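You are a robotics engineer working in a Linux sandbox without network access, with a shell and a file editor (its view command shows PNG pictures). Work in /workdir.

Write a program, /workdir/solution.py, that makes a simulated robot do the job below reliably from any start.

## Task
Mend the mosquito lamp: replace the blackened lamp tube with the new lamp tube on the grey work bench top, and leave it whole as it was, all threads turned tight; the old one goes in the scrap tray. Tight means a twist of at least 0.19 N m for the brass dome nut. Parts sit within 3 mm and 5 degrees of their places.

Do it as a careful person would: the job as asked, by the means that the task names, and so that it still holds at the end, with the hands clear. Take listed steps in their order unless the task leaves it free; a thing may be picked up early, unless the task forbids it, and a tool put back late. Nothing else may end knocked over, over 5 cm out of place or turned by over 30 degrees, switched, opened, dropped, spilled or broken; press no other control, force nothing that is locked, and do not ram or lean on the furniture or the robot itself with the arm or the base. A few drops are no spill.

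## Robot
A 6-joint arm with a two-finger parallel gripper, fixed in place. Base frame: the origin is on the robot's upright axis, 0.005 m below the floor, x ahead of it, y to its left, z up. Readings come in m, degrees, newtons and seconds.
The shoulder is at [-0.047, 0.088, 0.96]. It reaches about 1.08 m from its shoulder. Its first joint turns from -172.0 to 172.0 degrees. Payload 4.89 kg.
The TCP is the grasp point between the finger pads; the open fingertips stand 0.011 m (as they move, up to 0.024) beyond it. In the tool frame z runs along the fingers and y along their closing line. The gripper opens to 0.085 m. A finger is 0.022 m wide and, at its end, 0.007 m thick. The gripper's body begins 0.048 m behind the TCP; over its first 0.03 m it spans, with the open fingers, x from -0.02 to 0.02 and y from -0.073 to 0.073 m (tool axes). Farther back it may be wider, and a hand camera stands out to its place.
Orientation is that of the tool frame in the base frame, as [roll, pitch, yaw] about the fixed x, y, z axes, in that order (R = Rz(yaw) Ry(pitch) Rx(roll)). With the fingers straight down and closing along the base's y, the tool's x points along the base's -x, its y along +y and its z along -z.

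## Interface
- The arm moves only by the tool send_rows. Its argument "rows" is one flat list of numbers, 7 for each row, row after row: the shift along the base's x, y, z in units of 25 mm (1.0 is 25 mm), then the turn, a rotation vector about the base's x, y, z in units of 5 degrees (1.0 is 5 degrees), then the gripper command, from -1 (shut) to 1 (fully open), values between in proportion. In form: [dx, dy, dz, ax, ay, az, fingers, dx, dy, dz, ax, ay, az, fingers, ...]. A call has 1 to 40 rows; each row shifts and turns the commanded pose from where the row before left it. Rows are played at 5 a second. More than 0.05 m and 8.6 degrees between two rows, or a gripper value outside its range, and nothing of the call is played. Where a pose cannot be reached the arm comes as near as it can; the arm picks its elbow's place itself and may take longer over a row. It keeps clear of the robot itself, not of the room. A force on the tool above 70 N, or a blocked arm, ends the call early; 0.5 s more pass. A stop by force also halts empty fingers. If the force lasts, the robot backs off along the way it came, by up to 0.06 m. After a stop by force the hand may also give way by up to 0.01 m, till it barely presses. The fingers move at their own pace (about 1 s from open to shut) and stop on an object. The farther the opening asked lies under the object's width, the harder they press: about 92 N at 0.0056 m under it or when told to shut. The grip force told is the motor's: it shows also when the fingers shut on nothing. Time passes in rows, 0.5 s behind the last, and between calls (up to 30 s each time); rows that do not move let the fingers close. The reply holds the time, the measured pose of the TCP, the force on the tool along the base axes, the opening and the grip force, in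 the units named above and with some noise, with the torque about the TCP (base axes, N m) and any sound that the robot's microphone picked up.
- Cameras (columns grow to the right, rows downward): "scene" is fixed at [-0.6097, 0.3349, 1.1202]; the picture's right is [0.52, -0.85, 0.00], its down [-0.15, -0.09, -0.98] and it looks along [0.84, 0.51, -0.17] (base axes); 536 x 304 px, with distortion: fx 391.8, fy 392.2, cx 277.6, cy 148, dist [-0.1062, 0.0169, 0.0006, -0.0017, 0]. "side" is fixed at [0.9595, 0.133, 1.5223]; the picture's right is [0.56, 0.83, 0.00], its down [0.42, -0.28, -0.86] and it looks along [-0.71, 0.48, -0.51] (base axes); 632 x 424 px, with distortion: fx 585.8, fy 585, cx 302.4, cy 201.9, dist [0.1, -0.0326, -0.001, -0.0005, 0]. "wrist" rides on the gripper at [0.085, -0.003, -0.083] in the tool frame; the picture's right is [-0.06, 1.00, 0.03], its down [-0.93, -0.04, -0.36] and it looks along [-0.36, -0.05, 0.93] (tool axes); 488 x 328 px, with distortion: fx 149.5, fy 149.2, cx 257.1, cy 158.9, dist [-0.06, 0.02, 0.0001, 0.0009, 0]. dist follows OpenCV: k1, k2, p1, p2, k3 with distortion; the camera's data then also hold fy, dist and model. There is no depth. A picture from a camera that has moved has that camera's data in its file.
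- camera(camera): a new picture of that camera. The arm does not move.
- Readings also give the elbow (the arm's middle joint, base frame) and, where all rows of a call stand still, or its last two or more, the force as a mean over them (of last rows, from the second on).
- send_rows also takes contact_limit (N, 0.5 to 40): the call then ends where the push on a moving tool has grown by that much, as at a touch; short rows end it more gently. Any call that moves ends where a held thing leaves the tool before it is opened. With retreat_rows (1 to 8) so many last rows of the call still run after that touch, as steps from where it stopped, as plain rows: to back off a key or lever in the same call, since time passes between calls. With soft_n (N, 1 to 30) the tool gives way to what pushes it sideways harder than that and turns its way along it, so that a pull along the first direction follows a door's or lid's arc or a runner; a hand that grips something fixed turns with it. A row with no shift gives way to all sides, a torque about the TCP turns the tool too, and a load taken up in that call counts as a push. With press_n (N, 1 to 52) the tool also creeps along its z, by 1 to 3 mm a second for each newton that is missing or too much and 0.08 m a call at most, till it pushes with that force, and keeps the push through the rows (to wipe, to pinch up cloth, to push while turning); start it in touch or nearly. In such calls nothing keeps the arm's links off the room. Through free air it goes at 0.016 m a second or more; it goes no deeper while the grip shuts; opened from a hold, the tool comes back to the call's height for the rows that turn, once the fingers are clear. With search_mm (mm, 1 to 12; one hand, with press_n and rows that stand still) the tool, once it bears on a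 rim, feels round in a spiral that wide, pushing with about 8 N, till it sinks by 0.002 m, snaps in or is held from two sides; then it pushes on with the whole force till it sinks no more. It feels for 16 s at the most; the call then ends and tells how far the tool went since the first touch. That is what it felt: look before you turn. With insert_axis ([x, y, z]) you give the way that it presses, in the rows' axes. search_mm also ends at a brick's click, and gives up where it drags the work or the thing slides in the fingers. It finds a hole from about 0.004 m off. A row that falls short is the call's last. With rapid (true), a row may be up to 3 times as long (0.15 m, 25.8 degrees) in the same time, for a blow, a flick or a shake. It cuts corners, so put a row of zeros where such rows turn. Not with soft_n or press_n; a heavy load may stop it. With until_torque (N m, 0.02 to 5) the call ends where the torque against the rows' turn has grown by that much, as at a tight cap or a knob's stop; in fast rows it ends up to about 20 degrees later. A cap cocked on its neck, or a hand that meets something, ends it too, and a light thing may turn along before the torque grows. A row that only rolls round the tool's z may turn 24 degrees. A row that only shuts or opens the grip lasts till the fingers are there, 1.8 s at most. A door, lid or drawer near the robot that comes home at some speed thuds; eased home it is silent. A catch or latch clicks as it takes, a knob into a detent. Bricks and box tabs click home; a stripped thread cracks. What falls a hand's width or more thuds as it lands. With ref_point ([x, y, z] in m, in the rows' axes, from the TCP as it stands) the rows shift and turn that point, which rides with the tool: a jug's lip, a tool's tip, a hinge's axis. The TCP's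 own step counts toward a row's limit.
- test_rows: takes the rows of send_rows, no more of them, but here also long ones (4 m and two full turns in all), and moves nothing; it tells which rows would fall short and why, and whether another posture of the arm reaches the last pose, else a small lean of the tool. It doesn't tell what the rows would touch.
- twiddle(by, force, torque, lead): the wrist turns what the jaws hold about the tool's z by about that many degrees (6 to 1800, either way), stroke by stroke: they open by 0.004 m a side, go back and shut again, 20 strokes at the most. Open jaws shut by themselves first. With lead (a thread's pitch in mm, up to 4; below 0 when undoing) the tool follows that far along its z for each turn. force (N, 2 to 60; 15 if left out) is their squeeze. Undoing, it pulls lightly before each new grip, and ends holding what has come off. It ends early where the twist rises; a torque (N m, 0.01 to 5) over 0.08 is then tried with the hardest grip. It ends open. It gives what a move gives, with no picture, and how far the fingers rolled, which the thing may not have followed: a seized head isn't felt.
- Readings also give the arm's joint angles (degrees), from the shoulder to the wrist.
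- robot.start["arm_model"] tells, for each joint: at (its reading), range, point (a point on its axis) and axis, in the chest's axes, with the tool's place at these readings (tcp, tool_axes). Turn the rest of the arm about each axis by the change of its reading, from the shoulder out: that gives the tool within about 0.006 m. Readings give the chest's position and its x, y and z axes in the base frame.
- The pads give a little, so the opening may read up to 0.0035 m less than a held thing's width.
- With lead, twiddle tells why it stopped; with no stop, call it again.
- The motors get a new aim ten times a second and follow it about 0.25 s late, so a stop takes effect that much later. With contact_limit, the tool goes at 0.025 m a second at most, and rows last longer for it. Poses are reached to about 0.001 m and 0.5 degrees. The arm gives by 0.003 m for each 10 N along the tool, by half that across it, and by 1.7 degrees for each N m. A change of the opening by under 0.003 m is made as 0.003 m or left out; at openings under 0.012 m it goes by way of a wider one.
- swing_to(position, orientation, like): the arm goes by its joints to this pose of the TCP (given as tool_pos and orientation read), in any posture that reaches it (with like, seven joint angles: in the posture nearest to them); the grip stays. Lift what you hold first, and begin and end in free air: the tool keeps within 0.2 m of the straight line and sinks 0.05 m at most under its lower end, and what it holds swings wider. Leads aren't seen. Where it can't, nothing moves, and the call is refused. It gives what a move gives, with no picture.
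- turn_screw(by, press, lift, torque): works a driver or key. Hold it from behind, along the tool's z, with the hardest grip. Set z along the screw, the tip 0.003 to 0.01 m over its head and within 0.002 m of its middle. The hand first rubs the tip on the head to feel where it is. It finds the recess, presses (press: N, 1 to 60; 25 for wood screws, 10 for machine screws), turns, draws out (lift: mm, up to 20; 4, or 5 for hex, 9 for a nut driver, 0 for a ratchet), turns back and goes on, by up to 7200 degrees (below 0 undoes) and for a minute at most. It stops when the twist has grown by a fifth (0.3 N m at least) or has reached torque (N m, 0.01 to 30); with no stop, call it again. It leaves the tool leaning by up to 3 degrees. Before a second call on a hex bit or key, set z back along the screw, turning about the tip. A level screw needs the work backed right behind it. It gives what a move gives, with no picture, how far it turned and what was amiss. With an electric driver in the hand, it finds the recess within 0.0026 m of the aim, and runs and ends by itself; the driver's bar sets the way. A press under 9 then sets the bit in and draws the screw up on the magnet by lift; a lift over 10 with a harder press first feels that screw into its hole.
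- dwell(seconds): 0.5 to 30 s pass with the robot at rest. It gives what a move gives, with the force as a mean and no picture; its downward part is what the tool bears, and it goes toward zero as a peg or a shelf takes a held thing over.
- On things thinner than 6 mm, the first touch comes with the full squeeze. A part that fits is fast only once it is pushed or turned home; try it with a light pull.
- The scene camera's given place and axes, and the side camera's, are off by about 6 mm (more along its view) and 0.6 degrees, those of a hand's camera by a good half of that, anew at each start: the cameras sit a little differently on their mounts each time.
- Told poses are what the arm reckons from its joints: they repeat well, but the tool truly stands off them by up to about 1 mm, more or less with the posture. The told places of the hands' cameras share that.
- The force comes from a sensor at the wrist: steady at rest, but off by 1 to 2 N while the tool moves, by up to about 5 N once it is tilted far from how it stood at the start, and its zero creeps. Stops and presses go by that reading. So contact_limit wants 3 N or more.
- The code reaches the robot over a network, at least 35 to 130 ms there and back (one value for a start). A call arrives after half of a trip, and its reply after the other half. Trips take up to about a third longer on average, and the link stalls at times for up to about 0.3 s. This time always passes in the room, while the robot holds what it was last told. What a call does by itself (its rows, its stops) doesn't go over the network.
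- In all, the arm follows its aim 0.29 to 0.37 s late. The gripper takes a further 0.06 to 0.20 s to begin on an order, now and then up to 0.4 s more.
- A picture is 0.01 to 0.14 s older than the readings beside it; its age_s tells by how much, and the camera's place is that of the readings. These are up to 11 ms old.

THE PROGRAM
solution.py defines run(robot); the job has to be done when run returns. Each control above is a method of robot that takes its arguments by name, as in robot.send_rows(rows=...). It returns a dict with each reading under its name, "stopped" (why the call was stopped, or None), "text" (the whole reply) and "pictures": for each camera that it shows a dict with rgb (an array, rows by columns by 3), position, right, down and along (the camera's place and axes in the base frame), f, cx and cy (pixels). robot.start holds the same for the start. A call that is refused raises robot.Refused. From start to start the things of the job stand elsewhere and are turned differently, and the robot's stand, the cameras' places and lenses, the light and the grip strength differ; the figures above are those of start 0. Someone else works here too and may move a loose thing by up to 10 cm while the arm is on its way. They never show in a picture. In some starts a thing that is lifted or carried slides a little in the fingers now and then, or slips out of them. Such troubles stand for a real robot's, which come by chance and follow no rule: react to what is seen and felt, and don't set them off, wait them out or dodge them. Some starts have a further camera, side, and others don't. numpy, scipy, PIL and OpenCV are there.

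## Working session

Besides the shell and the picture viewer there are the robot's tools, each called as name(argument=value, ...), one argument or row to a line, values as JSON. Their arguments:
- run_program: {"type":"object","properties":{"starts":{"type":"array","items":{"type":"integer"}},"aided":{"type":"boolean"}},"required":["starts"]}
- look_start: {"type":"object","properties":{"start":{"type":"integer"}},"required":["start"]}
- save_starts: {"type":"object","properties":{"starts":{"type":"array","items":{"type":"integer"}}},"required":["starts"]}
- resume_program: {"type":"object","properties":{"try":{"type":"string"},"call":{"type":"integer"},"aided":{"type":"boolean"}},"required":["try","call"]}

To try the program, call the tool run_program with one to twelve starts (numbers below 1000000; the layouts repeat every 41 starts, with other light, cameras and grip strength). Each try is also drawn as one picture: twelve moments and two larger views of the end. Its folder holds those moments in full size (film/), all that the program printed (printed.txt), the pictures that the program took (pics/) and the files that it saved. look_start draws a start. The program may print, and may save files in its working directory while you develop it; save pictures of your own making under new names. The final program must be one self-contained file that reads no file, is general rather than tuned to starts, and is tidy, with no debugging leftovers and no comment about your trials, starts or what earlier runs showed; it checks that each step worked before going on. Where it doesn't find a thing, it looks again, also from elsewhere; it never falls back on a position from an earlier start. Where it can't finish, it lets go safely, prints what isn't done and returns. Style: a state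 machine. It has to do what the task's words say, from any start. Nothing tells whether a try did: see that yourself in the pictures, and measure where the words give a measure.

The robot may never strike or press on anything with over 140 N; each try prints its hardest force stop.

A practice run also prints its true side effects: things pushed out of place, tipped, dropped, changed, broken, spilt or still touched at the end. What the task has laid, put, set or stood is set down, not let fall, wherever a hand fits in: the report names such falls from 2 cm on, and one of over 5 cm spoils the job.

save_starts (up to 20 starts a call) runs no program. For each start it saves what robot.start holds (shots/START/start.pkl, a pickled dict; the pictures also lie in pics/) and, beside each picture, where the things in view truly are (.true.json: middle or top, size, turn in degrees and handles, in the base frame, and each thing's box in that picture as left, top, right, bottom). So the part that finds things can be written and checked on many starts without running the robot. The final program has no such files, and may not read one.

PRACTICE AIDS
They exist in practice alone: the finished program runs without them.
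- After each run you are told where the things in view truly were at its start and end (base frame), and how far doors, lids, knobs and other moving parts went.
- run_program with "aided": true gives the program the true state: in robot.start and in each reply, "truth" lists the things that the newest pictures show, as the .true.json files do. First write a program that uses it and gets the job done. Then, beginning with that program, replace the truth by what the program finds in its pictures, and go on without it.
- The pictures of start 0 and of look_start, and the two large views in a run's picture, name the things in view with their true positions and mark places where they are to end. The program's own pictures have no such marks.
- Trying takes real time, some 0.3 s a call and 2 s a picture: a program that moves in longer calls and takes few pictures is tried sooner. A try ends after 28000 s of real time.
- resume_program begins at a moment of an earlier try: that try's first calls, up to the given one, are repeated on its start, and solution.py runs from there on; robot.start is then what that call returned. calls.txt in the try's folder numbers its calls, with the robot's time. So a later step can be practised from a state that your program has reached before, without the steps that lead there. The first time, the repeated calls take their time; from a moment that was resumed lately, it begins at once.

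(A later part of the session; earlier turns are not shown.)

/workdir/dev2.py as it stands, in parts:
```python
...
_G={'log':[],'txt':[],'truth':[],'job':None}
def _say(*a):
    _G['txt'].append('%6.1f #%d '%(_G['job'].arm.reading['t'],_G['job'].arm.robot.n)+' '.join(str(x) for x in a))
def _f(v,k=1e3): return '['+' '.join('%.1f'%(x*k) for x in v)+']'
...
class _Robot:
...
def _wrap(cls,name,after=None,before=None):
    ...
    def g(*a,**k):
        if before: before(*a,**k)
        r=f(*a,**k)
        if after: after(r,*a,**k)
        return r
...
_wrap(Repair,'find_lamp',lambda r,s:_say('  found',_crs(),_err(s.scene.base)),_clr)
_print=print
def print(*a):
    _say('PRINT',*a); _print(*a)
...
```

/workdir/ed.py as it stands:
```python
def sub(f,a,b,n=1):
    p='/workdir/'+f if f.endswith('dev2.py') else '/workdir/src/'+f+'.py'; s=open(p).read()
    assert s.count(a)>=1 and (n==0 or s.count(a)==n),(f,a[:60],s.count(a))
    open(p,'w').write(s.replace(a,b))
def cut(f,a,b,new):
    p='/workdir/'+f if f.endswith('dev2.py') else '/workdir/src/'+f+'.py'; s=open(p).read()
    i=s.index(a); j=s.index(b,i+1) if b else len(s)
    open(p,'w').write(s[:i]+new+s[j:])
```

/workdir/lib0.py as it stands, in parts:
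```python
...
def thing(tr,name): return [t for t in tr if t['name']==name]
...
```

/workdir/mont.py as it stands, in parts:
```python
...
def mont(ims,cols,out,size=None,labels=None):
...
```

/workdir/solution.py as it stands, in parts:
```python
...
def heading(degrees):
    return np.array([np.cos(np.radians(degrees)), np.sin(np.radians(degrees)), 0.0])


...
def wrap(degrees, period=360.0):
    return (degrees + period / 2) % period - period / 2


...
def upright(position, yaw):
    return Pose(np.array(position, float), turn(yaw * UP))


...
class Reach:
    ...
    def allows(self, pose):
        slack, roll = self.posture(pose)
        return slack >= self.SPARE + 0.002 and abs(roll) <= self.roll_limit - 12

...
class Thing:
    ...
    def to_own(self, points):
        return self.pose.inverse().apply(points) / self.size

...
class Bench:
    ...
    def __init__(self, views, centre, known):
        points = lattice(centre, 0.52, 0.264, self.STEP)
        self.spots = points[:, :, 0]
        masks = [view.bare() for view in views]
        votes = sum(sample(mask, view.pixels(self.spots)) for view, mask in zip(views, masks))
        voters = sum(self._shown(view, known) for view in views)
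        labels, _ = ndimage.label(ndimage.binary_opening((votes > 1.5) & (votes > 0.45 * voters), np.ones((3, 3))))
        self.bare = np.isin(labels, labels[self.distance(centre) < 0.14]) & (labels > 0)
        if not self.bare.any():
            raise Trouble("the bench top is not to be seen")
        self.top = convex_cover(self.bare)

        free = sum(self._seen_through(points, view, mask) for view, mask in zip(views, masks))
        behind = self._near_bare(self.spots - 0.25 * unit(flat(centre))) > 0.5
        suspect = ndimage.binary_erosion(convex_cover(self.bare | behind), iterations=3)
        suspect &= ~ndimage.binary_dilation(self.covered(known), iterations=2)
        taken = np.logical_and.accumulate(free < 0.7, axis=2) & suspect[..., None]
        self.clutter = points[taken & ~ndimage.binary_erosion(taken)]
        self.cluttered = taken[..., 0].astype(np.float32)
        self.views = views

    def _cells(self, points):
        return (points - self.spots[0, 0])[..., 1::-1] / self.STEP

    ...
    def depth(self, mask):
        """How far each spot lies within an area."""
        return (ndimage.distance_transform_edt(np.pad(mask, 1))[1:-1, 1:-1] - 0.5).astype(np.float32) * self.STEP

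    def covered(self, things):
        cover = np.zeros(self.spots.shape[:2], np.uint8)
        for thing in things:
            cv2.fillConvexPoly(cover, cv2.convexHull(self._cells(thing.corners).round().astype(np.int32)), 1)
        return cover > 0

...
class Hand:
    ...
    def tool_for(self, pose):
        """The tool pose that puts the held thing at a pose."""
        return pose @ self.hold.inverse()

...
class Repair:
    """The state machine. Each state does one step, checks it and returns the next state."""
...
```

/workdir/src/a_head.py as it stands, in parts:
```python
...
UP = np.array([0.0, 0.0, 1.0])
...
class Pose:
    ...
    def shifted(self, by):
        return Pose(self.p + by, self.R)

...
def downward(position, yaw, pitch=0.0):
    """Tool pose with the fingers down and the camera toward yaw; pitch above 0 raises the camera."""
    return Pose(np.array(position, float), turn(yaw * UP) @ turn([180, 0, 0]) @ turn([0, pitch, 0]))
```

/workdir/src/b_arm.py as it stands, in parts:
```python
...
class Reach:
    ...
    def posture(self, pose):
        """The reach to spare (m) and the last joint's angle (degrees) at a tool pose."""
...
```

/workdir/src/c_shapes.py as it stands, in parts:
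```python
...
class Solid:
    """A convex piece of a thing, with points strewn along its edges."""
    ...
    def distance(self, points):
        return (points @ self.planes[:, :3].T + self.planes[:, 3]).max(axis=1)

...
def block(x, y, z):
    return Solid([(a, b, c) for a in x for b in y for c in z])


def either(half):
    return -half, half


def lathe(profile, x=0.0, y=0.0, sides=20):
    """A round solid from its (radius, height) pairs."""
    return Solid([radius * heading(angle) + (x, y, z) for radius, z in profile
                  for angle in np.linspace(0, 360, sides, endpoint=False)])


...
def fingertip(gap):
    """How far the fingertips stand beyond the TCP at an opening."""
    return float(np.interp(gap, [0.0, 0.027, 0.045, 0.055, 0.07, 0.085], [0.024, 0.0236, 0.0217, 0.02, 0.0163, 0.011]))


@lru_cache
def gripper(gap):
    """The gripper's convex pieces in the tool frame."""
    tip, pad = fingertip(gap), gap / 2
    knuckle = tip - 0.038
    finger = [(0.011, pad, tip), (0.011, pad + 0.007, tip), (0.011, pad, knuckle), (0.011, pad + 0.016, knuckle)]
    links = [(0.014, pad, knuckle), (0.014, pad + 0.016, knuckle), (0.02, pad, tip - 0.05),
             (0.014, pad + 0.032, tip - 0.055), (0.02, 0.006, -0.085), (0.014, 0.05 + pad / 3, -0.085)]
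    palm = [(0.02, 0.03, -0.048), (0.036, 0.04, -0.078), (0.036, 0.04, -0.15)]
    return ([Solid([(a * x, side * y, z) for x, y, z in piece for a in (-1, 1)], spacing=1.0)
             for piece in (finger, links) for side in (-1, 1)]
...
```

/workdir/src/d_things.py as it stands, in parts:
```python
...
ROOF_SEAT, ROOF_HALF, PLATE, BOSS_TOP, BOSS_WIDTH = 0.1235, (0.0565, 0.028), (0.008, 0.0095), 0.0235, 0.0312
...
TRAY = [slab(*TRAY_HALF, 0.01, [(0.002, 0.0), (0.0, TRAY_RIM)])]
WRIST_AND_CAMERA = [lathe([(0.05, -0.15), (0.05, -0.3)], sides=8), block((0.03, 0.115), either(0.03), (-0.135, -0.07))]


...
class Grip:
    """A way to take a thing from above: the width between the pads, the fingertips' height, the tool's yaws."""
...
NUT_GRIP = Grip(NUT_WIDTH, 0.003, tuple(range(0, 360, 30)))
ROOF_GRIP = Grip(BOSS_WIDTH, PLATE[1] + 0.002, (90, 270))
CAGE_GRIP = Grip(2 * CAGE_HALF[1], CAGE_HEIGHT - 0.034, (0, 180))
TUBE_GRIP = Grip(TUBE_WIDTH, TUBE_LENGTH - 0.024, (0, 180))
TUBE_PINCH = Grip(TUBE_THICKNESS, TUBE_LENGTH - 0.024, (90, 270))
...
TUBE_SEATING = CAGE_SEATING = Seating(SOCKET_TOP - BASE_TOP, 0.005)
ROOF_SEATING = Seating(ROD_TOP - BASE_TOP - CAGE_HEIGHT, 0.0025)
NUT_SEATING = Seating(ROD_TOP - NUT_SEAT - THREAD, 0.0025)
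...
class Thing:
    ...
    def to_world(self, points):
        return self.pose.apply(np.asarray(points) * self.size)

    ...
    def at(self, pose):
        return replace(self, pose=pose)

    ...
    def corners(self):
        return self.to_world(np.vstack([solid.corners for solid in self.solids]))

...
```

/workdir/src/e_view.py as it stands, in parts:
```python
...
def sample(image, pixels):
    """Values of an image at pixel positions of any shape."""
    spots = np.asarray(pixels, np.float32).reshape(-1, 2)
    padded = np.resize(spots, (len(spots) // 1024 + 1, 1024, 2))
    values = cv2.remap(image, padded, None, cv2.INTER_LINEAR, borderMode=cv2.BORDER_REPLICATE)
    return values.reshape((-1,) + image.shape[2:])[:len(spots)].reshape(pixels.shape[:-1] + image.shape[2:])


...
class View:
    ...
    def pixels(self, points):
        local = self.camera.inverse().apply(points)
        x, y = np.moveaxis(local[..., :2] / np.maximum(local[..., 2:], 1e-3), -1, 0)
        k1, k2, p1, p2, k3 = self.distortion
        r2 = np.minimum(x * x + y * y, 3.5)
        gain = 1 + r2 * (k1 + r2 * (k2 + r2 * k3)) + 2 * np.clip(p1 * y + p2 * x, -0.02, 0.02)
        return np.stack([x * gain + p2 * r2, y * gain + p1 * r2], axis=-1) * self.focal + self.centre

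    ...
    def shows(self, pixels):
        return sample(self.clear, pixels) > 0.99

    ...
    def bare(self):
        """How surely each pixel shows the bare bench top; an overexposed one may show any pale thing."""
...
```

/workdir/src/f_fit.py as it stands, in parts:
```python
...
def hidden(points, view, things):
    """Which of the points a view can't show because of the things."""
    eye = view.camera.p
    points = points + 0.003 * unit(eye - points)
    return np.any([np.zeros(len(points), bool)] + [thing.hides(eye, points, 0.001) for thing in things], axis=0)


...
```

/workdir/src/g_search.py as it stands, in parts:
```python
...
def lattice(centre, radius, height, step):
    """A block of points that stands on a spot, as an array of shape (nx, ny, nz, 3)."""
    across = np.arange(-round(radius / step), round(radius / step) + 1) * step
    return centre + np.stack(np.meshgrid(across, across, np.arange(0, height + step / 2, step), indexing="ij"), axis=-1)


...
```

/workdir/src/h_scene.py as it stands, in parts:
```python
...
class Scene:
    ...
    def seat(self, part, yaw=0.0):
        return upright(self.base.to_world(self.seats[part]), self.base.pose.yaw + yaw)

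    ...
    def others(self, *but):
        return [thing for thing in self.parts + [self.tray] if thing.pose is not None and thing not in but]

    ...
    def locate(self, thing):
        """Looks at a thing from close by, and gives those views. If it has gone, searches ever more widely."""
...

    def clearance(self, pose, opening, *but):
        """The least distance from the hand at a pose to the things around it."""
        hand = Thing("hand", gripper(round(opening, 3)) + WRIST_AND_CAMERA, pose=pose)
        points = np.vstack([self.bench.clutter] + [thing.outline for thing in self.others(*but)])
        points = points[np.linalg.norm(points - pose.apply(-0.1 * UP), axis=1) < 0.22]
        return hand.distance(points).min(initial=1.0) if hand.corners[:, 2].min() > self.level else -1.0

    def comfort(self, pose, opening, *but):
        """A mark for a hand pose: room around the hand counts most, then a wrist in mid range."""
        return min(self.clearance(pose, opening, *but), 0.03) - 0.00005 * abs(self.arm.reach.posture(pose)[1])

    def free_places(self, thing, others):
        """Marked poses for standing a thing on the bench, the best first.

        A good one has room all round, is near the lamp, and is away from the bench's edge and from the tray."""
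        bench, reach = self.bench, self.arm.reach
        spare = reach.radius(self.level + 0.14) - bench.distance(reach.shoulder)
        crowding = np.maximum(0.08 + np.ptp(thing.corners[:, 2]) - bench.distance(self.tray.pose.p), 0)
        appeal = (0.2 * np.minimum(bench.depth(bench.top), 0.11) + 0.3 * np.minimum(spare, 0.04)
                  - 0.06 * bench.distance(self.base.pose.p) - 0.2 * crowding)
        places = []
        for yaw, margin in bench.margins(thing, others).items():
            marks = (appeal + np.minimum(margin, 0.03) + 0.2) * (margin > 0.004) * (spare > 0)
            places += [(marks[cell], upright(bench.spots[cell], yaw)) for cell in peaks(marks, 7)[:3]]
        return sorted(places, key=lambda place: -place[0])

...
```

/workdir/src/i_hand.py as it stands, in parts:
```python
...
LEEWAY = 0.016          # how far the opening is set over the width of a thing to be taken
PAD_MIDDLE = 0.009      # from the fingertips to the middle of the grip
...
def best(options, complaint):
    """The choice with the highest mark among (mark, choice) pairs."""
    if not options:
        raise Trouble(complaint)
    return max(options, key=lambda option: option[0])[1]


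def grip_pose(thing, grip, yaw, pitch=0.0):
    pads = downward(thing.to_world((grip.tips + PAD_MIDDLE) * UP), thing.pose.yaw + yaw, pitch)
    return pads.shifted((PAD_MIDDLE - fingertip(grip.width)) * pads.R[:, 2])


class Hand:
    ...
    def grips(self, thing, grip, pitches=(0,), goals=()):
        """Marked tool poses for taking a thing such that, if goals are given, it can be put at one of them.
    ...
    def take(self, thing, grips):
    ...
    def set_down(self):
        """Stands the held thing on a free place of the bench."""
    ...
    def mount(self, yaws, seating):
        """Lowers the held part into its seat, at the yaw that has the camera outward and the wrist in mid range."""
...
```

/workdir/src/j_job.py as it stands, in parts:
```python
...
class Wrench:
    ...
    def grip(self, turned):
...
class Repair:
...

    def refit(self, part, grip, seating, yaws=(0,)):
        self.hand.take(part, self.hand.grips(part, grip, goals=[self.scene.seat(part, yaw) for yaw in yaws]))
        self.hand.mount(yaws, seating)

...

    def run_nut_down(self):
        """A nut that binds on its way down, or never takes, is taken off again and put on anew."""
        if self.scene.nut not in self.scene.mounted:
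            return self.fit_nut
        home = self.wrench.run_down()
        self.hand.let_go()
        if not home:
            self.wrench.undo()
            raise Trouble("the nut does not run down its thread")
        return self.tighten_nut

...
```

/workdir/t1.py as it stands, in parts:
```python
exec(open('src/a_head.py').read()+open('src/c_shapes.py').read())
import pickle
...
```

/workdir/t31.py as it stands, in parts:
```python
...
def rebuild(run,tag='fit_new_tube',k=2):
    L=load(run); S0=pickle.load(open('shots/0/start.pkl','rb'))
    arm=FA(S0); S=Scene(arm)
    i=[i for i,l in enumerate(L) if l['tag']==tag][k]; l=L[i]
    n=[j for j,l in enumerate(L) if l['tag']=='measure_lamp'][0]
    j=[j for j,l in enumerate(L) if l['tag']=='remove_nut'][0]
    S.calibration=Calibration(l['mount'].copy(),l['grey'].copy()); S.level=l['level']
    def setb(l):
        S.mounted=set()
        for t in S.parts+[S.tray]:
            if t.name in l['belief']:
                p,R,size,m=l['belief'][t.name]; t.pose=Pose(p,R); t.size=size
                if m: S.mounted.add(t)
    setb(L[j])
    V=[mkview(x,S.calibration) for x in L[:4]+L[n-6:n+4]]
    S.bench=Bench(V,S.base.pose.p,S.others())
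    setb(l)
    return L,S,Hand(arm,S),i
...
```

View /workdir/v/a.png

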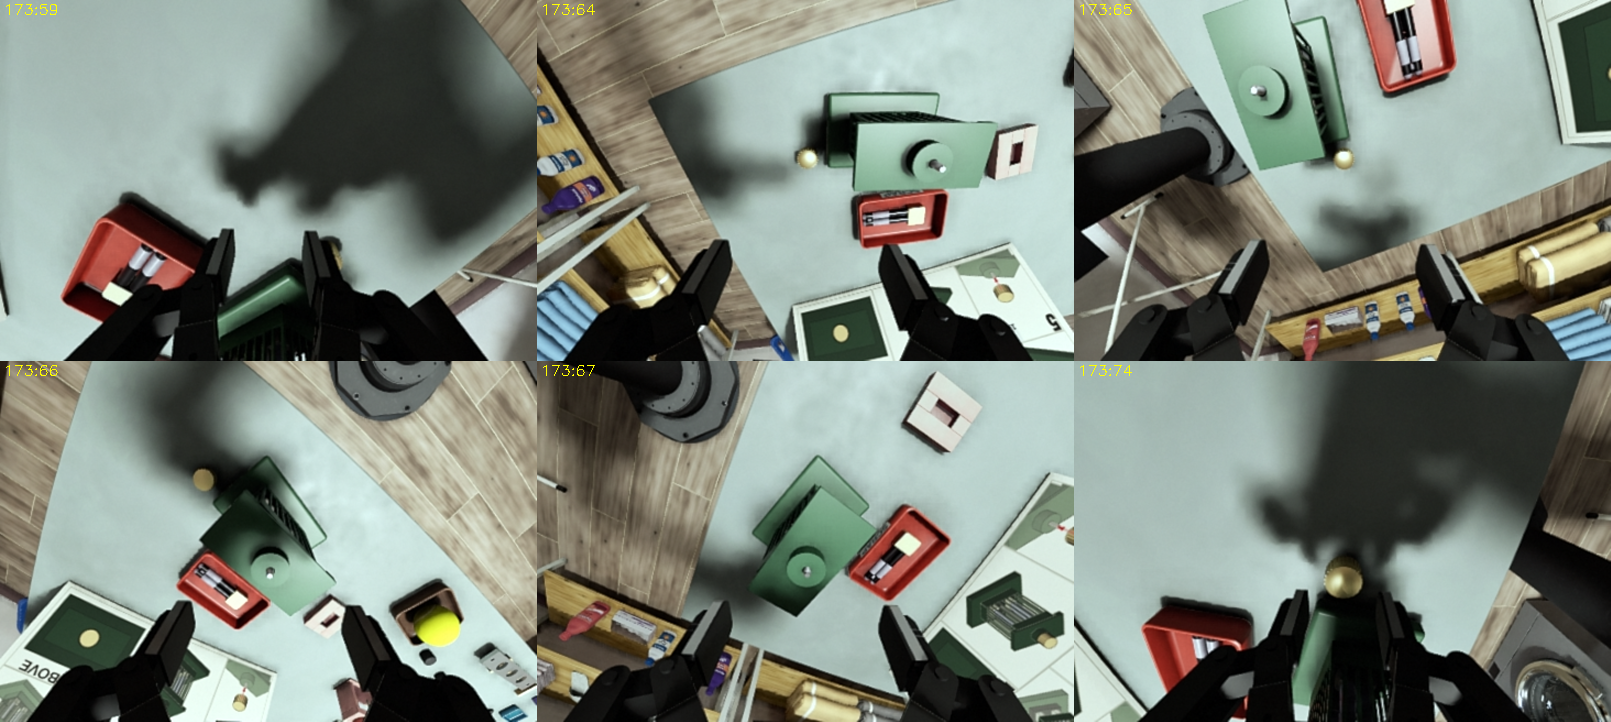

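```bash
cd /workdir && python - <<'E'
from ed import *
sub('d_things','''WRIST_AND_CAMERA = [lathe([(0.05, -0.15), (0.05, -0.3)], sides=8), block((0.03, 0.115), either(0.03), (-0.135, -0.07))]
''','')
s=open('src/c_shapes.py').read()
s+='''

@lru_cache
def swept_hand(gap, up):
    """The room that gripper, wrist and camera take as they come straight down; up is in the tool frame."""
    wrist = lathe([(0.05, -0.15), (0.05, -0.3)], sides=8)
    camera = block((0.03, 0.115), either(0.03), (-0.135, -0.07))
    return [Solid(np.vstack([solid.corners, solid.corners + 0.3 * np.array(up)]), spacing=1.0)
            for solid in gripper(gap) + [wrist, camera]]
'''
open('src/c_shapes.py','w').write(s)
cut('h_scene','    def clearance(self, pose, opening, *but):','    def free_places(self','''    def comfort(self, pose, opening, *but):
        """A mark for a hand pose, 0 at best: room on the way down to it counts most, then a wrist in mid range."""
        hand = Thing("hand", swept_hand(round(opening, 3), tuple(pose.R[2].round(2))), pose=pose)
        mark = -0.00005 * abs(self.arm.reach.posture(pose)[1]) - (hand.corners[:, 2].min() < self.level)
        for points in (self.bench.clutter, np.vstack([thing.outline for thing in self.others(*but)])):
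            room = hand.distance(points[np.linalg.norm((points - pose.p)[:, :2], axis=1) < 0.22]).min(initial=0.03)
            mark += room - 0.03 + 2 * min(room - 0.008, 0)
        return mark

''')
sub('i_hand','''    pads = downward(thing.to_world((grip.tips + PAD_MIDDLE) * UP), thing.pose.yaw + yaw, pitch)
    return pads.shifted((PAD_MIDDLE - fingertip(grip.width)) * pads.R[:, 2])
''','''    """The tool pose that has the pads on a thing's axis and the fingertips' lower corner at the grip's height."""
    pose = downward(thing.to_world(grip.tips * UP), thing.pose.yaw + yaw, pitch)
    pads = pose.shifted(abs(pose.R[2]) @ (0.011, 0, PAD_MIDDLE) * UP)
    return pads.shifted((PAD_MIDDLE - fingertip(grip.width)) * pads.R[:, 2])
''')
sub('i_hand','''def grip_pose(''','''def top_mark(options):
    return max((mark for mark, _ in options), default=-np.inf)


def grip_pose(''')
sub('d_things','''ROOF_GRIP = Grip(BOSS_WIDTH, PLATE[1] + 0.002, (90, 270))
''','''ROOF_GRIP = Grip(BOSS_WIDTH, PLATE[1] + 0.002, (90, 270))
ROOF_ANY_WAY = replace(ROOF_GRIP, yaws=NUT_GRIP.yaws)
''')
cut('j_job','    def refit(self, part, grip, seating, yaws=(0,)):','    def run_nut_down(self):','''    def refit(self, part, grips, seating, yaws=(0,)):
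        """Puts a part on the lamp by the first of its grips.

        A part that stands too cramped for that is first fetched to a free place, by any grip and a leaning hand."""
        scene, hand = self.scene, self.hand
        for pitches in (range(-35, 36, 5), ()):
            scene.locate(part)
            if part in scene.mounted:
                return
            direct = hand.grips(part, grips[0], goals=[scene.seat(part, yaw) for yaw in yaws])
            leaning = [option for grip in grips for option in hand.grips(part, grip, pitches)]
            if top_mark(leaning) <= top_mark(direct) + 0.03:
                break
            hand.take(part, leaning)
            hand.set_down()
        hand.take(part, direct)
        hand.mount(yaws, seating)

    def fit_new_tube(self):
        self.refit(self.scene.new_tube, (TUBE_GRIP, TUBE_PINCH), TUBE_SEATING, (0, 180))
        return self.fit_cage

    def fit_cage(self):
        self.refit(self.scene.cage, (CAGE_GRIP,), CAGE_SEATING)
        return self.fit_roof

    def fit_roof(self):
        self.refit(self.scene.roof, (ROOF_GRIP, ROOF_ANY_WAY), ROOF_SEATING)
        return self.fit_nut

    def fit_nut(self):
        self.refit(self.scene.nut, (NUT_GRIP,), NUT_SEATING, NUT_GRIP.yaws)
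        return self.run_nut_down

''')
E
grep -n "clearance\|WRIST_AND" src/*.py dev2.py; cat > t44.py <<'E'
from t31 import *
runs=[r.split('/')[-1] for p in sys.argv[1:] for r in sorted(glob.glob('runs/'+p))]
def rooms(S,P,g,t):
    hand=Thing("hand",swept_hand(round(g.width+LEEWAY,3),tuple(P.R[2].round(2))),pose=P)
    return '/'.join('%.0f'%(1e3*hand.distance(p).min(initial=0.03)) for p in (S.bench.clutter,np.vstack([x.outline for x in S.others(t)])))
for run in runs:
    try: L,S,H,_=rebuild(run,'fit_new_tube',0)
    except IndexError: continue
    out=[]
    for tag,t,gs in (('fit_new_tube',S.new_tube,(TUBE_GRIP,TUBE_PINCH)),('fit_cage',S.cage,(CAGE_GRIP,)),('fit_roof',S.roof,(ROOF_GRIP,ROOF_ANY_WAY)),('fit_nut',S.nut,(NUT_GRIP,))):
        I=[l for l in L if l['tag']==tag]
        if len(I)<3: continue
        l=I[8] if run=='040_start173' and tag=='fit_nut' else I[2]; S.mounted=set()
        for x in S.parts+[S.tray]:
            if x.name in l['belief']:
                p,R,size,mo=l['belief'][x.name]; x.pose=Pose(p,R); x.size=size
        t0=time.time(); D=H.grips(t,gs[0]); N=[o for g in gs for o in H.grips(t,g,range(-35,36,5))]; dt=time.time()-t0
        if top_mark(D)<-0.025:
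            d=best(D,'') if D else None; n=best(N,'')
            out.append('%s %s direct %.0f (%s) leaning %.0f (%s pitch %.0f w %.0f) %.1fs'%(t.name,'DETOUR' if top_mark(N)>top_mark(D)+0.03 else '',top_mark(D)*1e3,d and rooms(S,d[1],d[0],t),top_mark(N)*1e3,rooms(S,n[1],n[0],t),np.degrees(np.arcsin(n[1].R[2,0])),n[0].width*1e3,dt))
    for o in out: print(run,o,flush=True)
E
ls runs | cut -c1-3 | uniq -c | tail -18 | tr '\n' ' '; (python t44.py '040_*' '039_*' '031_*' > o1.txt & python t44.py '030_*' '029_*' '028_*' > o2.txt; wait); cat o1.txt o2.txt
```

```text
      1 017       1 018       1 019       1 020       1 021      12 022       1 023       6 024       1 025       1 026       1 027       1 028      11 029       1 030      12 031       4 032       8 039      12 040 040_start145 new tube DETOUR direct -inf (None) leaning -6 (30/30 pitch -15 w 12) 0.3s
040_start173 dome nut  direct -95 (-2/3) leaning -77 (-2/14 pitch -10 w 27) 0.8s
040_start190 new tube DETOUR direct -inf (None) leaning -8 (30/30 pitch -25 w 25) 0.0s
040_start232 new tube DETOUR direct -inf (None) leaning -2 (30/30 pitch -5 w 25) 0.0s
040_start252 new tube DETOUR direct -inf (None) leaning -2 (30/30 pitch -5 w 25) 0.1s
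039_start230 new tube  direct -29 (9/23) leaning -29 (9/23 pitch 0 w 25) 0.1s
039_start231 new tube DETOUR direct -inf (None) leaning -7 (29/30 pitch -20 w 25) 0.0s
039_start270 dome nut  direct -26 (7/30) leaning -26 (7/30 pitch 0 w 27) 0.4s
031_start30 new tube DETOUR direct -inf (None) leaning -18 (26/23 pitch -15 w 25) 0.1s
031_start71 new tube DETOUR direct -inf (None) leaning -27 (11/30 pitch -20 w 12) 0.1s
031_start88 new tube DETOUR direct -inf (None) leaning -2 (30/30 pitch -5 w 25) 0.1s
031_start93 new tube  direct -29 (6/30) leaning -22 (11/30 pitch -10 w 25) 0.2s
029_start22 new tube DETOUR direct -inf (None) leaning -6 (30/30 pitch -15 w 12) 0.1s
029_start23 new tube DETOUR direct -inf (None) leaning -4 (30/30 pitch -5 w 25) 0.1s
029_start26 new tube DETOUR direct -inf (None) leaning -6 (30/30 pitch -20 w 25) 0.0s
029_start27 new tube DETOUR direct -inf (None) leaning -2 (30/30 pitch -5 w 25) 0.0s
029_start30 new tube DETOUR direct -inf (None) leaning -17 (26/24 pitch -15 w 25) 0.1s
```

```bash
cd /workdir && cat > t45.py <<'E'
from t31 import *
ims=[];lab=[]
for run in sys.argv[1:]:
    L,S,H,i=rebuild(run,'remove_nut',0); b=S.bench; c=S.base.pose.p
    fine=lattice(c,0.2,0,0.001)[:,:,0]
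    st=[np.where((v.shows(v.pixels(fine))&~hidden(fine.reshape(-1,3),v,[S.cage,S.roof]).reshape(fine.shape[:2]))[...,None],sample(v.rgb,v.pixels(fine)),np.nan) for v in b.views]
    orth=np.nan_to_num(np.nanmedian(st,axis=0)).astype(np.uint8)
    h=np.zeros(b.bare.shape); ij=tuple(((b.clutter-b.spots[0,0])[:,:2]/0.008).round().astype(int).T); np.maximum.at(h,ij,b.clutter[:,2]-c[2]+0.008)
    for (i,j) in np.argwhere(h>0):
        u=(b.spots[i,j]-c)[:2]*1000+200
        cv2.putText(orth,'%x'%min(15,round(h[i,j]/0.008)-1),(int(u[1])-3,int(u[0])+3),0,0.3,(255,0,255),1)
    ims.append(orth); lab.append(run)
mont(ims,4,'v/a.png',labels=lab)
E
python t45.py 040_start173 040_start96 039_start216 040_start251 040_start263 040_start213 039_start176 040_start166 2>/dev/null
```

```text
(no output)
```

View /workdir/v/a.png

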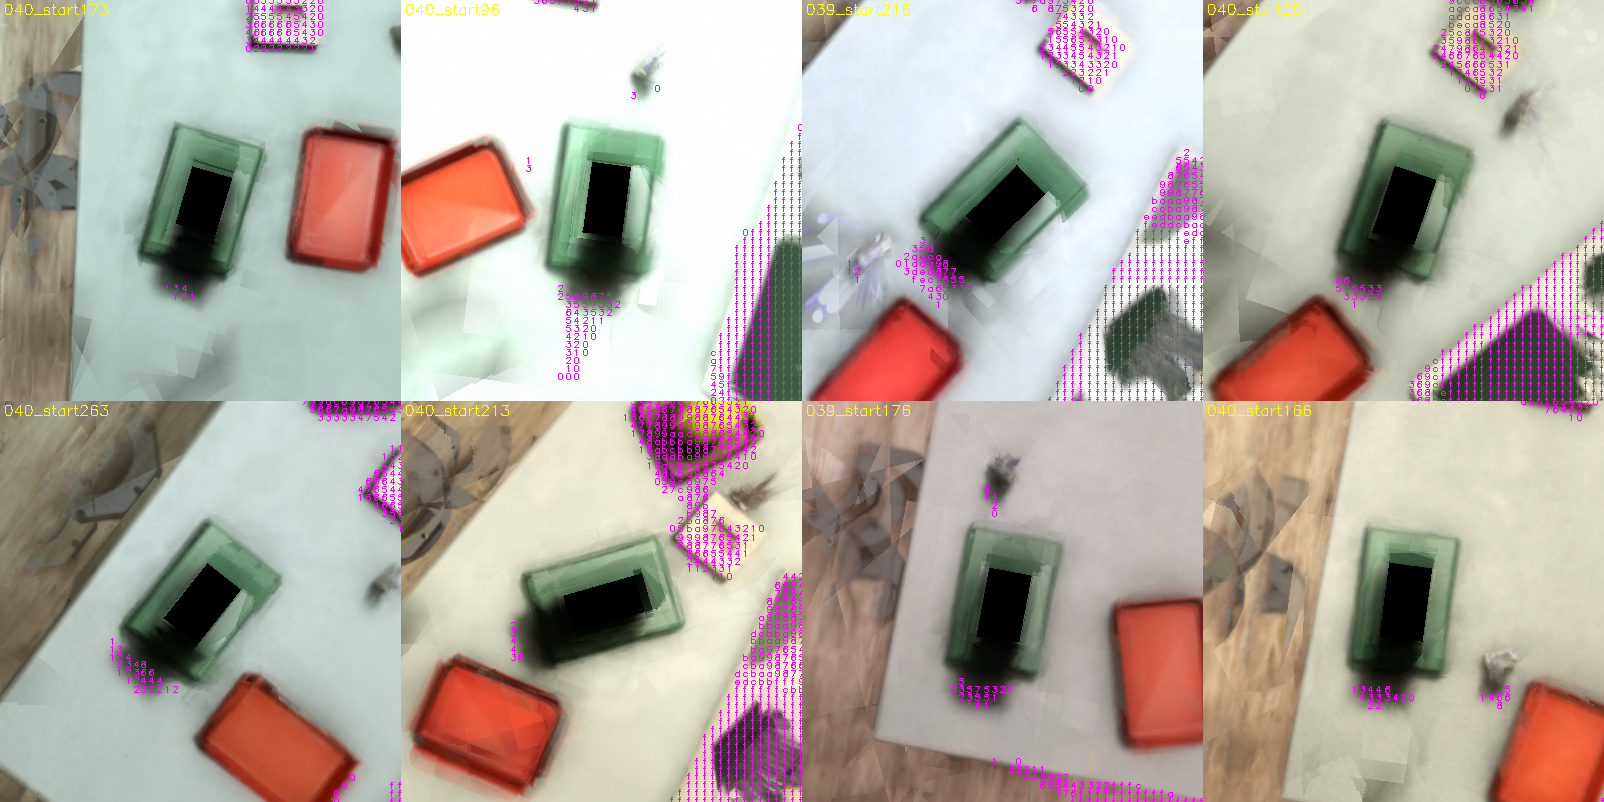

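```bash
cd /workdir && python - <<'E'
from ed import *
sub('h_scene','''            room = hand.distance(points[np.linalg.norm((points - pose.p)[:, :2], axis=1) < 0.22]).min(initial=0.03)
            mark += room - 0.03 + 2 * min(room - 0.008, 0)
''','''            room = hand.distance(points[np.linalg.norm((points - pose.p)[:, :2], axis=1) < 0.22]).min(initial=1)
            mark -= np.interp(room, (-0.05, 0, 0.009, 0.03), (0.14, 0.06, 0.015, 0))
''')
sub('j_job',"top_mark(direct) + 0.03:","top_mark(direct) + 0.02:")
E
sed -i 's/top_mark(D)+0.03/top_mark(D)+0.02/; s/if top_mark(D)<-0.025/if D and top_mark(D)<-0.02/' t44.py; python t44.py '040_*' '039_*' '031_*'; cat dev3.py
```

```text
040_start173 dome nut  direct -95 (17/-16) leaning -83 (-2/14 pitch -10 w 27) 0.7s
039_start230 new tube  direct -21 (9/23) leaning -21 (9/23 pitch 0 w 25) 0.1s
039_start270 dome nut  direct -26 (7/30) leaning -26 (7/30 pitch 0 w 27) 0.4s
031_start93 new tube  direct -32 (6/30) leaning -16 (10/30 pitch -5 w 25) 0.1s

# ===== fault injection (practice only)
_G['inj']=Counter()
def _once(key,n=1):
    _G['inj'][key]+=1
    if _G['inj'][key]==n: raise Trouble('INJECTED '+key)
_wrap(Hand,'study',lambda r,s:_once(_G['state']+' '+s.held.name,{'fit_cage':2,'fit_roof':3}.get(_G['state'],1)) if _G['state']!='recover' else None)
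_wrap(Wrench,'feel_axis',lambda r,s:_once(_G['state']+' axis',2 if _G['state']=='tighten_nut' else 8))
_wrap(Hand,'close_on',lambda r,s,th,w:_once('close '+th.name) if th.name in('cage','blackened tube') else None)
```

```bash
cd /workdir && python - <<'E'
from ed import *
sub('g_search','''        self.clutter = points[taken & ~ndimage.binary_erosion(taken)]
        self.cluttered = taken[..., 0].astype(np.float32)
        self.views = views
''','''        self.views, self.cluttered = views, taken[..., 0].astype(np.float32)
        beyond_shadows = self.depth(~self.covered(known)) > 0.06
        taken &= ndimage.binary_propagation(taken[..., 0] & beyond_shadows, mask=taken[..., 0])[..., None]
        self.clutter = points[taken & ~ndimage.binary_erosion(taken)]
''')
sub('h_scene','''        for points in (self.bench.clutter, np.vstack([thing.outline for thing in self.others(*but)])):
''','''        outlines = np.vstack([thing.outline for thing in self.others(*but)])
        for points, weight in ((outlines, 1.0), (self.bench.clutter, 0.6)):
''')
sub('h_scene',"            mark -= np.interp(room,","            mark -= weight * np.interp(room,")
E
python t44.py '040_*' '039_*' '031_*'; cat > dev4.py <<'E'

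# ===== practice only: after the new tube is in, stand the parked parts close to the lamp
_rng=np.random.default_rng()
_fc=Repair.fit_cage
def fit_cage(s):
    S,H,A=s.scene,s.hand,s.arm
    if not _G.get('crowded'):
        _G['crowded']=1
        for part,grip in ((S.nut,NUT_GRIP),(S.roof,ROOF_GRIP)):
            S.locate(part); H.take(part,H.grips(part,grip))
            opts=[]; pts=np.vstack([t.outline for t in S.others(part)]+[S.bench.clutter]); pts=pts[pts[:,2]<S.level+0.03]; pts[:,2]=S.level+0.0087
            for k in range(3000):
                P=upright(S.base.pose.p+_rng.uniform(0.07,0.15)*heading(_rng.uniform(0,360)),_rng.uniform(0,360))
                c=part.at(P).outline; c[:,2]=S.level+0.008
                if 0.012<S.base.distance(c).min()<0.018 and part.at(P).distance(pts).min()>0.011 and sample(S.bench.depth(S.bench.top),S.bench._cells(c)).min()>0.01 and A.reach.allows(H.tool_for(P)):
                    m=S.comfort(H.tool_for(P),A.gap+LEEWAY,part)
                    if m>-0.03: opts.append(P)
                    if opts: break
            if opts: H.parking_place=lambda:opts[0]
            H.set_down(); H.__dict__.pop('parking_place',None)
            _say('CROWDED',part.name,_f(S.base.to_own(part.pose.p)),'%.0f'%wrap(part.pose.yaw-S.base.pose.yaw,180))
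    return _fc(s)
Repair.fit_cage=fit_cage
E
python - <<'E'
s=open('/workdir/dev2.py').read()
s=s.replace("_print=print\n","""_wrap(Hand,'take',before=lambda s,th,g:g and _say('  take',th.name,'mark %.0f'%(1e3*top_mark(g)),'pitch %.0f'%np.degrees(np.arcsin(best(g,'')[1].R[2,0]))))
_print=print
""")
open('/workdir/dev2.py','w').write(s)
E
cat src/*.py dev2.py dev4.py > solution.py; python -c "import solution"
```

```text
040_start173 dome nut DETOUR direct -51 (30/3) leaning -20 (30/14 pitch -10 w 27) 0.6s
```

run_program(
  starts=[233,190,251,213,166,263],
  aided=true,
)

```text
start 233: the program ran to its end; ended at 1078 s after 463 calls; force stops 0; side effects: none; picture: runs/041_start233/film.png
truly, at the start (base frame, m): mosquito lamp base middle [0.246, 0.645, 0.83], turned -41.0 degrees; lamp tube middle [0.074, 0.804, 0.797], turned -51.0 degrees; lamp tube middle [0.229, 0.66, 0.817], turned -41.0 degrees; lamp cage middle [0.246, 0.645, 0.824], turned -41.0 degrees; lamp roof middle [0.246, 0.645, 0.886], turned -41.0 degrees; brass dome nut middle [0.246, 0.645, 0.91], turned 42.0 degrees; blackened lamp tube middle [0.264, 0.63, 0.817], turned -41.0 degrees; scrap tray top [0.273, 0.804, 0.752], turned 119.0 degrees
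truly, at the end (base frame, m): mosquito lamp base middle [0.246, 0.645, 0.83], turned -41.0 degrees; lamp tube middle [0.264, 0.63, 0.817], turned -40.0 degrees; lamp tube middle [0.229, 0.66, 0.817], turned -41.0 degrees; lamp cage middle [0.246, 0.645, 0.824], turned -41.0 degrees; lamp roof middle [0.247, 0.646, 0.886], turned -41.0 degrees; brass dome nut middle [0.163, 0.611, 0.759], turned 41.0 degrees; blackened lamp tube middle [0.276, 0.799, 0.76], turned 119.0 degrees; scrap tray top [0.273, 0.804, 0.752], turned 119.0 degrees; scrap tray middle [0.273, 0.804, 0.762], turned 119.0 degrees; tennis ball middle [-0.141, 0.779, 0.785], turned -60.0 degrees; brown lost property dish middle [-0.141, 0.779, 0.761], turned -60.0 degrees
fit_roof: the roof is not where it was
fit_nut: the hand met something on its way
fit_nut: the hand met something on its way
fit_nut: the hand met something on its way
fit_nut: the hand met something on its way
fit_nut: the hand met something on its way
fit_nut: the hand met something on its way
Not done: the dome nut is not on the lamp; the dome nut is not tightened

start 190: the program ran to its end; ended at 1061 s after 455 calls; force stops 0; side effects: none; picture: runs/041_start190/film.png
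truly, at the start (base frame, m): mosquito lamp base middle [0.615, 0.68, 0.82], turned -67.0 degrees; lamp tube middle [0.482, 0.891, 0.788], turned 64.0 degrees; lamp tube middle [0.606, 0.701, 0.807], turned -67.0 degrees; lamp cage middle [0.615, 0.68, 0.814], turned -67.0 degrees; lamp roof middle [0.615, 0.68, 0.875], turned -67.0 degrees; brass dome nut middle [0.615, 0.68, 0.898], turned -134.0 degrees; blackened lamp tube middle [0.624, 0.659, 0.807], turned -67.0 degrees; scrap tray top [0.77, 0.601, 0.743], turned -34.0 degrees
truly, at the end (base frame, m): mosquito lamp base middle [0.615, 0.68, 0.82], turned -67.0 degrees; lamp tube middle [0.623, 0.659, 0.807], turned 113.0 degrees; lamp tube middle [0.606, 0.701, 0.807], turned -67.0 degrees; lamp cage middle [0.616, 0.679, 0.814], turned -67.0 degrees; lamp roof middle [0.614, 0.679, 0.875], turned -69.0 degrees; brass dome nut middle [0.539, 0.752, 0.75], turned 9.0 degrees; blackened lamp tube middle [0.77, 0.6, 0.75], turned 147.0 degrees; scrap tray top [0.775, 0.598, 0.743], turned -34.0 degrees; tennis ball middle [0.316, 0.793, 0.777], turned 9.0 degrees; lamp leaflet middle [0.773, 0.876, 0.88], turned -29.0 degrees; brown lost property dish middle [0.316, 0.793, 0.753], turned 9.0 degrees; pink pump middle [0.353, 1.003, 0.796], turned -39.0 degrees; scrap tray middle [0.775, 0.598, 0.753], turned -34.0 degrees; yellow pump head middle [0.27, 0.913, 0.749], turned -3.0 degrees; yellow pump middle [0.315, 1.034, 0.796], turned -39.0 degrees; teal pump head middle [0.261, 0.974, 0.749], turned -66.0 degrees
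fit_nut: the hand met something on its way
fit_nut: the hand met something on its way
fit_nut: the hand met something on its way
fit_nut: the hand met something on its way
fit_nut: the hand met something on its way
fit_nut: the hand met something on its way
Not done: the dome nut is not on the lamp; the dome nut is not tightened

start 251: the program ran to its end; ended at 1034 s after 452 calls; force stops 0; side effects: none; picture: runs/041_start251/film.png
truly, at the start (base frame, m): mosquito lamp base middle [0.415, 0.675, 0.819], turned -19.0 degrees; lamp tube middle [0.323, 0.791, 0.787], turned -130.0 degrees; lamp tube middle [0.394, 0.682, 0.806], turned -19.0 degrees; lamp cage middle [0.415, 0.675, 0.813], turned -19.0 degrees; lamp roof middle [0.415, 0.675, 0.874], turned -19.0 degrees; brass dome nut middle [0.415, 0.675, 0.896], turned -19.0 degrees; blackened lamp tube middle [0.436, 0.667, 0.806], turned -19.0 degrees; scrap tray top [0.581, 0.564, 0.743], turned -51.0 degrees; tennis ball middle [0.166, 0.769, 0.776], turned -14.0 degrees; brown lost property dish middle [0.166, 0.769, 0.751], turned -14.0 degrees; thumb nut middle [0.048, 0.813, 0.749], turned -31.0 degrees; yellow pump head middle [0.178, 0.863, 0.749], turned -60.0 degrees; teal pump head middle [0.08, 0.88, 0.749], turned -1.0 degrees
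truly, at the end (base frame, m): mosquito lamp base middle [0.415, 0.675, 0.819], turned -19.0 degrees; lamp tube middle [0.436, 0.668, 0.806], turned -19.0 degrees; lamp tube middle [0.394, 0.682, 0.806], turned -19.0 degrees; lamp cage middle [0.415, 0.674, 0.813], turned -19.0 degrees; lamp roof middle [0.415, 0.675, 0.874], turned -17.0 degrees; brass dome nut middle [0.409, 0.595, 0.749], turned 77.0 degrees; blackened lamp tube middle [0.586, 0.559, 0.75], turned 129.0 degrees; scrap tray top [0.581, 0.564, 0.743], turned -51.0 degrees; scrap tray middle [0.581, 0.564, 0.754], turned -51.0 degrees; tennis ball middle [0.166, 0.769, 0.776], turned -14.0 degrees; lamp leaflet middle [0.542, 0.896, 0.867], turned -51.0 degrees; brown lost property dish middle [0.166, 0.769, 0.751], turned -14.0 degrees; yellow pump head middle [0.178, 0.863, 0.749], turned -60.0 degrees
fit_nut: the hand met something on its way
fit_nut: the hand met something on its way
fit_nut: the hand met something on its way
fit_nut: the hand met something on its way
fit_nut: the hand met something on its way
fit_nut: the hand met something on its way
Not done: the dome nut is not on the lamp; the dome nut is not tightened

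start 213: the program ran to its end; ended at 1258 s after 557 calls; force stops 0; side effects: none; picture: runs/041_start213/film.png
truly, at the start (base frame, m): mosquito lamp base middle [0.368, 0.547, 0.816], turned -74.0 degrees; lamp tube middle [0.265, 0.691, 0.784], turned -174.0 degrees; lamp tube middle [0.362, 0.569, 0.803], turned -74.0 degrees; lamp cage middle [0.368, 0.547, 0.81], turned -74.0 degrees; lamp roof middle [0.368, 0.547, 0.871], turned -74.0 degrees; brass dome nut middle [0.368, 0.547, 0.893], turned -74.0 degrees; blackened lamp tube middle [0.374, 0.526, 0.803], turned -74.0 degrees; scrap tray top [0.485, 0.436, 0.74], turned -113.0 degrees
truly, at the end (base frame, m): mosquito lamp base middle [0.369, 0.547, 0.816], turned -72.0 degrees; lamp tube middle [0.376, 0.525, 0.803], turned -72.0 degrees; lamp tube middle [0.362, 0.568, 0.803], turned -72.0 degrees; lamp cage middle [0.369, 0.547, 0.81], turned -71.0 degrees; lamp roof middle [0.369, 0.548, 0.871], turned -71.0 degrees; brass dome nut middle [0.369, 0.547, 0.893], turned -94.0 degrees; blackened lamp tube middle [0.488, 0.441, 0.747], turned 67.0 degrees; scrap tray top [0.485, 0.436, 0.74], turned -113.0 degrees; tennis ball middle [0.192, 0.639, 0.773], turned -62.0 degrees; lamp leaflet middle [0.553, 0.725, 0.862], turned -26.0 degrees; scrap tray middle [0.485, 0.436, 0.75], turned -113.0 degrees; brown lost property dish middle [0.192, 0.639, 0.748], turned -62.0 degrees; pink pump middle [0.234, 0.885, 0.797], turned -40.0 degrees; yellow pump head middle [0.189, 0.795, 0.747], turned -18.0 degrees
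fit_nut: the hand met something on its way
fit_nut: the hand met something on its way
The lamp is mended; its nut took a twist of 0.30 N m.

start 166: the program ran to its end; ended at 1006 s after 451 calls; force stops 0; side effects: none; picture: runs/041_start166/film.png
truly, at the start (base frame, m): mosquito lamp base middle [0.129, 0.628, 0.819], turned -8.0 degrees; lamp tube middle [0.188, 0.722, 0.788], turned -169.0 degrees; lamp tube middle [0.107, 0.631, 0.807], turned -8.0 degrees; lamp cage middle [0.129, 0.628, 0.814], turned -8.0 degrees; lamp roof middle [0.129, 0.628, 0.874], turned -8.0 degrees; brass dome nut middle [0.129, 0.628, 0.896], turned -8.0 degrees; blackened lamp tube middle [0.151, 0.625, 0.807], turned -8.0 degrees; scrap tray top [0.28, 0.775, 0.744], turned -21.0 degrees
truly, at the end (base frame, m): mosquito lamp base middle [0.129, 0.628, 0.819], turned -8.0 degrees; lamp tube middle [0.151, 0.626, 0.807], turned -8.0 degrees; lamp tube middle [0.107, 0.631, 0.807], turned -8.0 degrees; lamp cage middle [0.129, 0.629, 0.814], turned -7.0 degrees; lamp roof middle [0.129, 0.628, 0.874], turned -7.0 degrees; brass dome nut middle [0.221, 0.689, 0.751], turned 0.0 degrees; blackened lamp tube middle [0.29, 0.771, 0.751], turned 160.0 degrees; scrap tray top [0.28, 0.775, 0.744], turned -21.0 degrees; scrap tray middle [0.28, 0.775, 0.753], turned -21.0 degrees; lamp leaflet middle [0.057, 1.031, 0.878], turned -15.0 degrees
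fit_nut: the hand met something on its way
fit_nut: the hand met something on its way
fit_nut: the hand met something on its way
fit_nut: the hand met something on its way
fit_nut: the hand met something on its way
fit_nut: the hand met something on its way
Not done: the dome nut is not on the lamp; the dome nut is not tightened

start 263: the program ran to its end; ended at 1234 s after 540 calls; force stops 0; side effects: none; picture: runs/041_start263/film.png
truly, at the start (base frame, m): mosquito lamp base middle [0.534, 0.579, 0.827], turned -38.0 degrees; lamp tube middle [0.511, 0.766, 0.795], turned 41.0 degrees; lamp tube middle [0.516, 0.593, 0.814], turned -38.0 degrees; lamp cage middle [0.534, 0.579, 0.821], turned -38.0 degrees; lamp roof middle [0.534, 0.579, 0.881], turned -38.0 degrees; brass dome nut middle [0.534, 0.579, 0.903], turned -38.0 degrees; blackened lamp tube middle [0.551, 0.566, 0.814], turned -38.0 degrees; scrap tray top [0.674, 0.653, 0.751], turned -128.0 degrees
truly, at the end (base frame, m): mosquito lamp base middle [0.534, 0.579, 0.827], turned -38.0 degrees; lamp tube middle [0.552, 0.565, 0.814], turned 141.0 degrees; lamp tube middle [0.516, 0.593, 0.814], turned -38.0 degrees; lamp cage middle [0.534, 0.579, 0.821], turned -38.0 degrees; lamp roof middle [0.534, 0.579, 0.881], turned -38.0 degrees; brass dome nut middle [0.534, 0.579, 0.903], turned -115.0 degrees; blackened lamp tube middle [0.67, 0.645, 0.758], turned -128.0 degrees; scrap tray top [0.674, 0.653, 0.751], turned -128.0 degrees; scrap tray middle [0.674, 0.653, 0.761], turned -128.0 degrees; tennis ball middle [0.297, 0.736, 0.784], turned 0.0 degrees; brown lost property dish middle [0.297, 0.736, 0.76], turned 0.0 degrees; lamp leaflet middle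 [0.686, 0.914, 0.875], turned -33.0 degrees
The lamp is mended; its nut took a twist of 0.30 N m.
```

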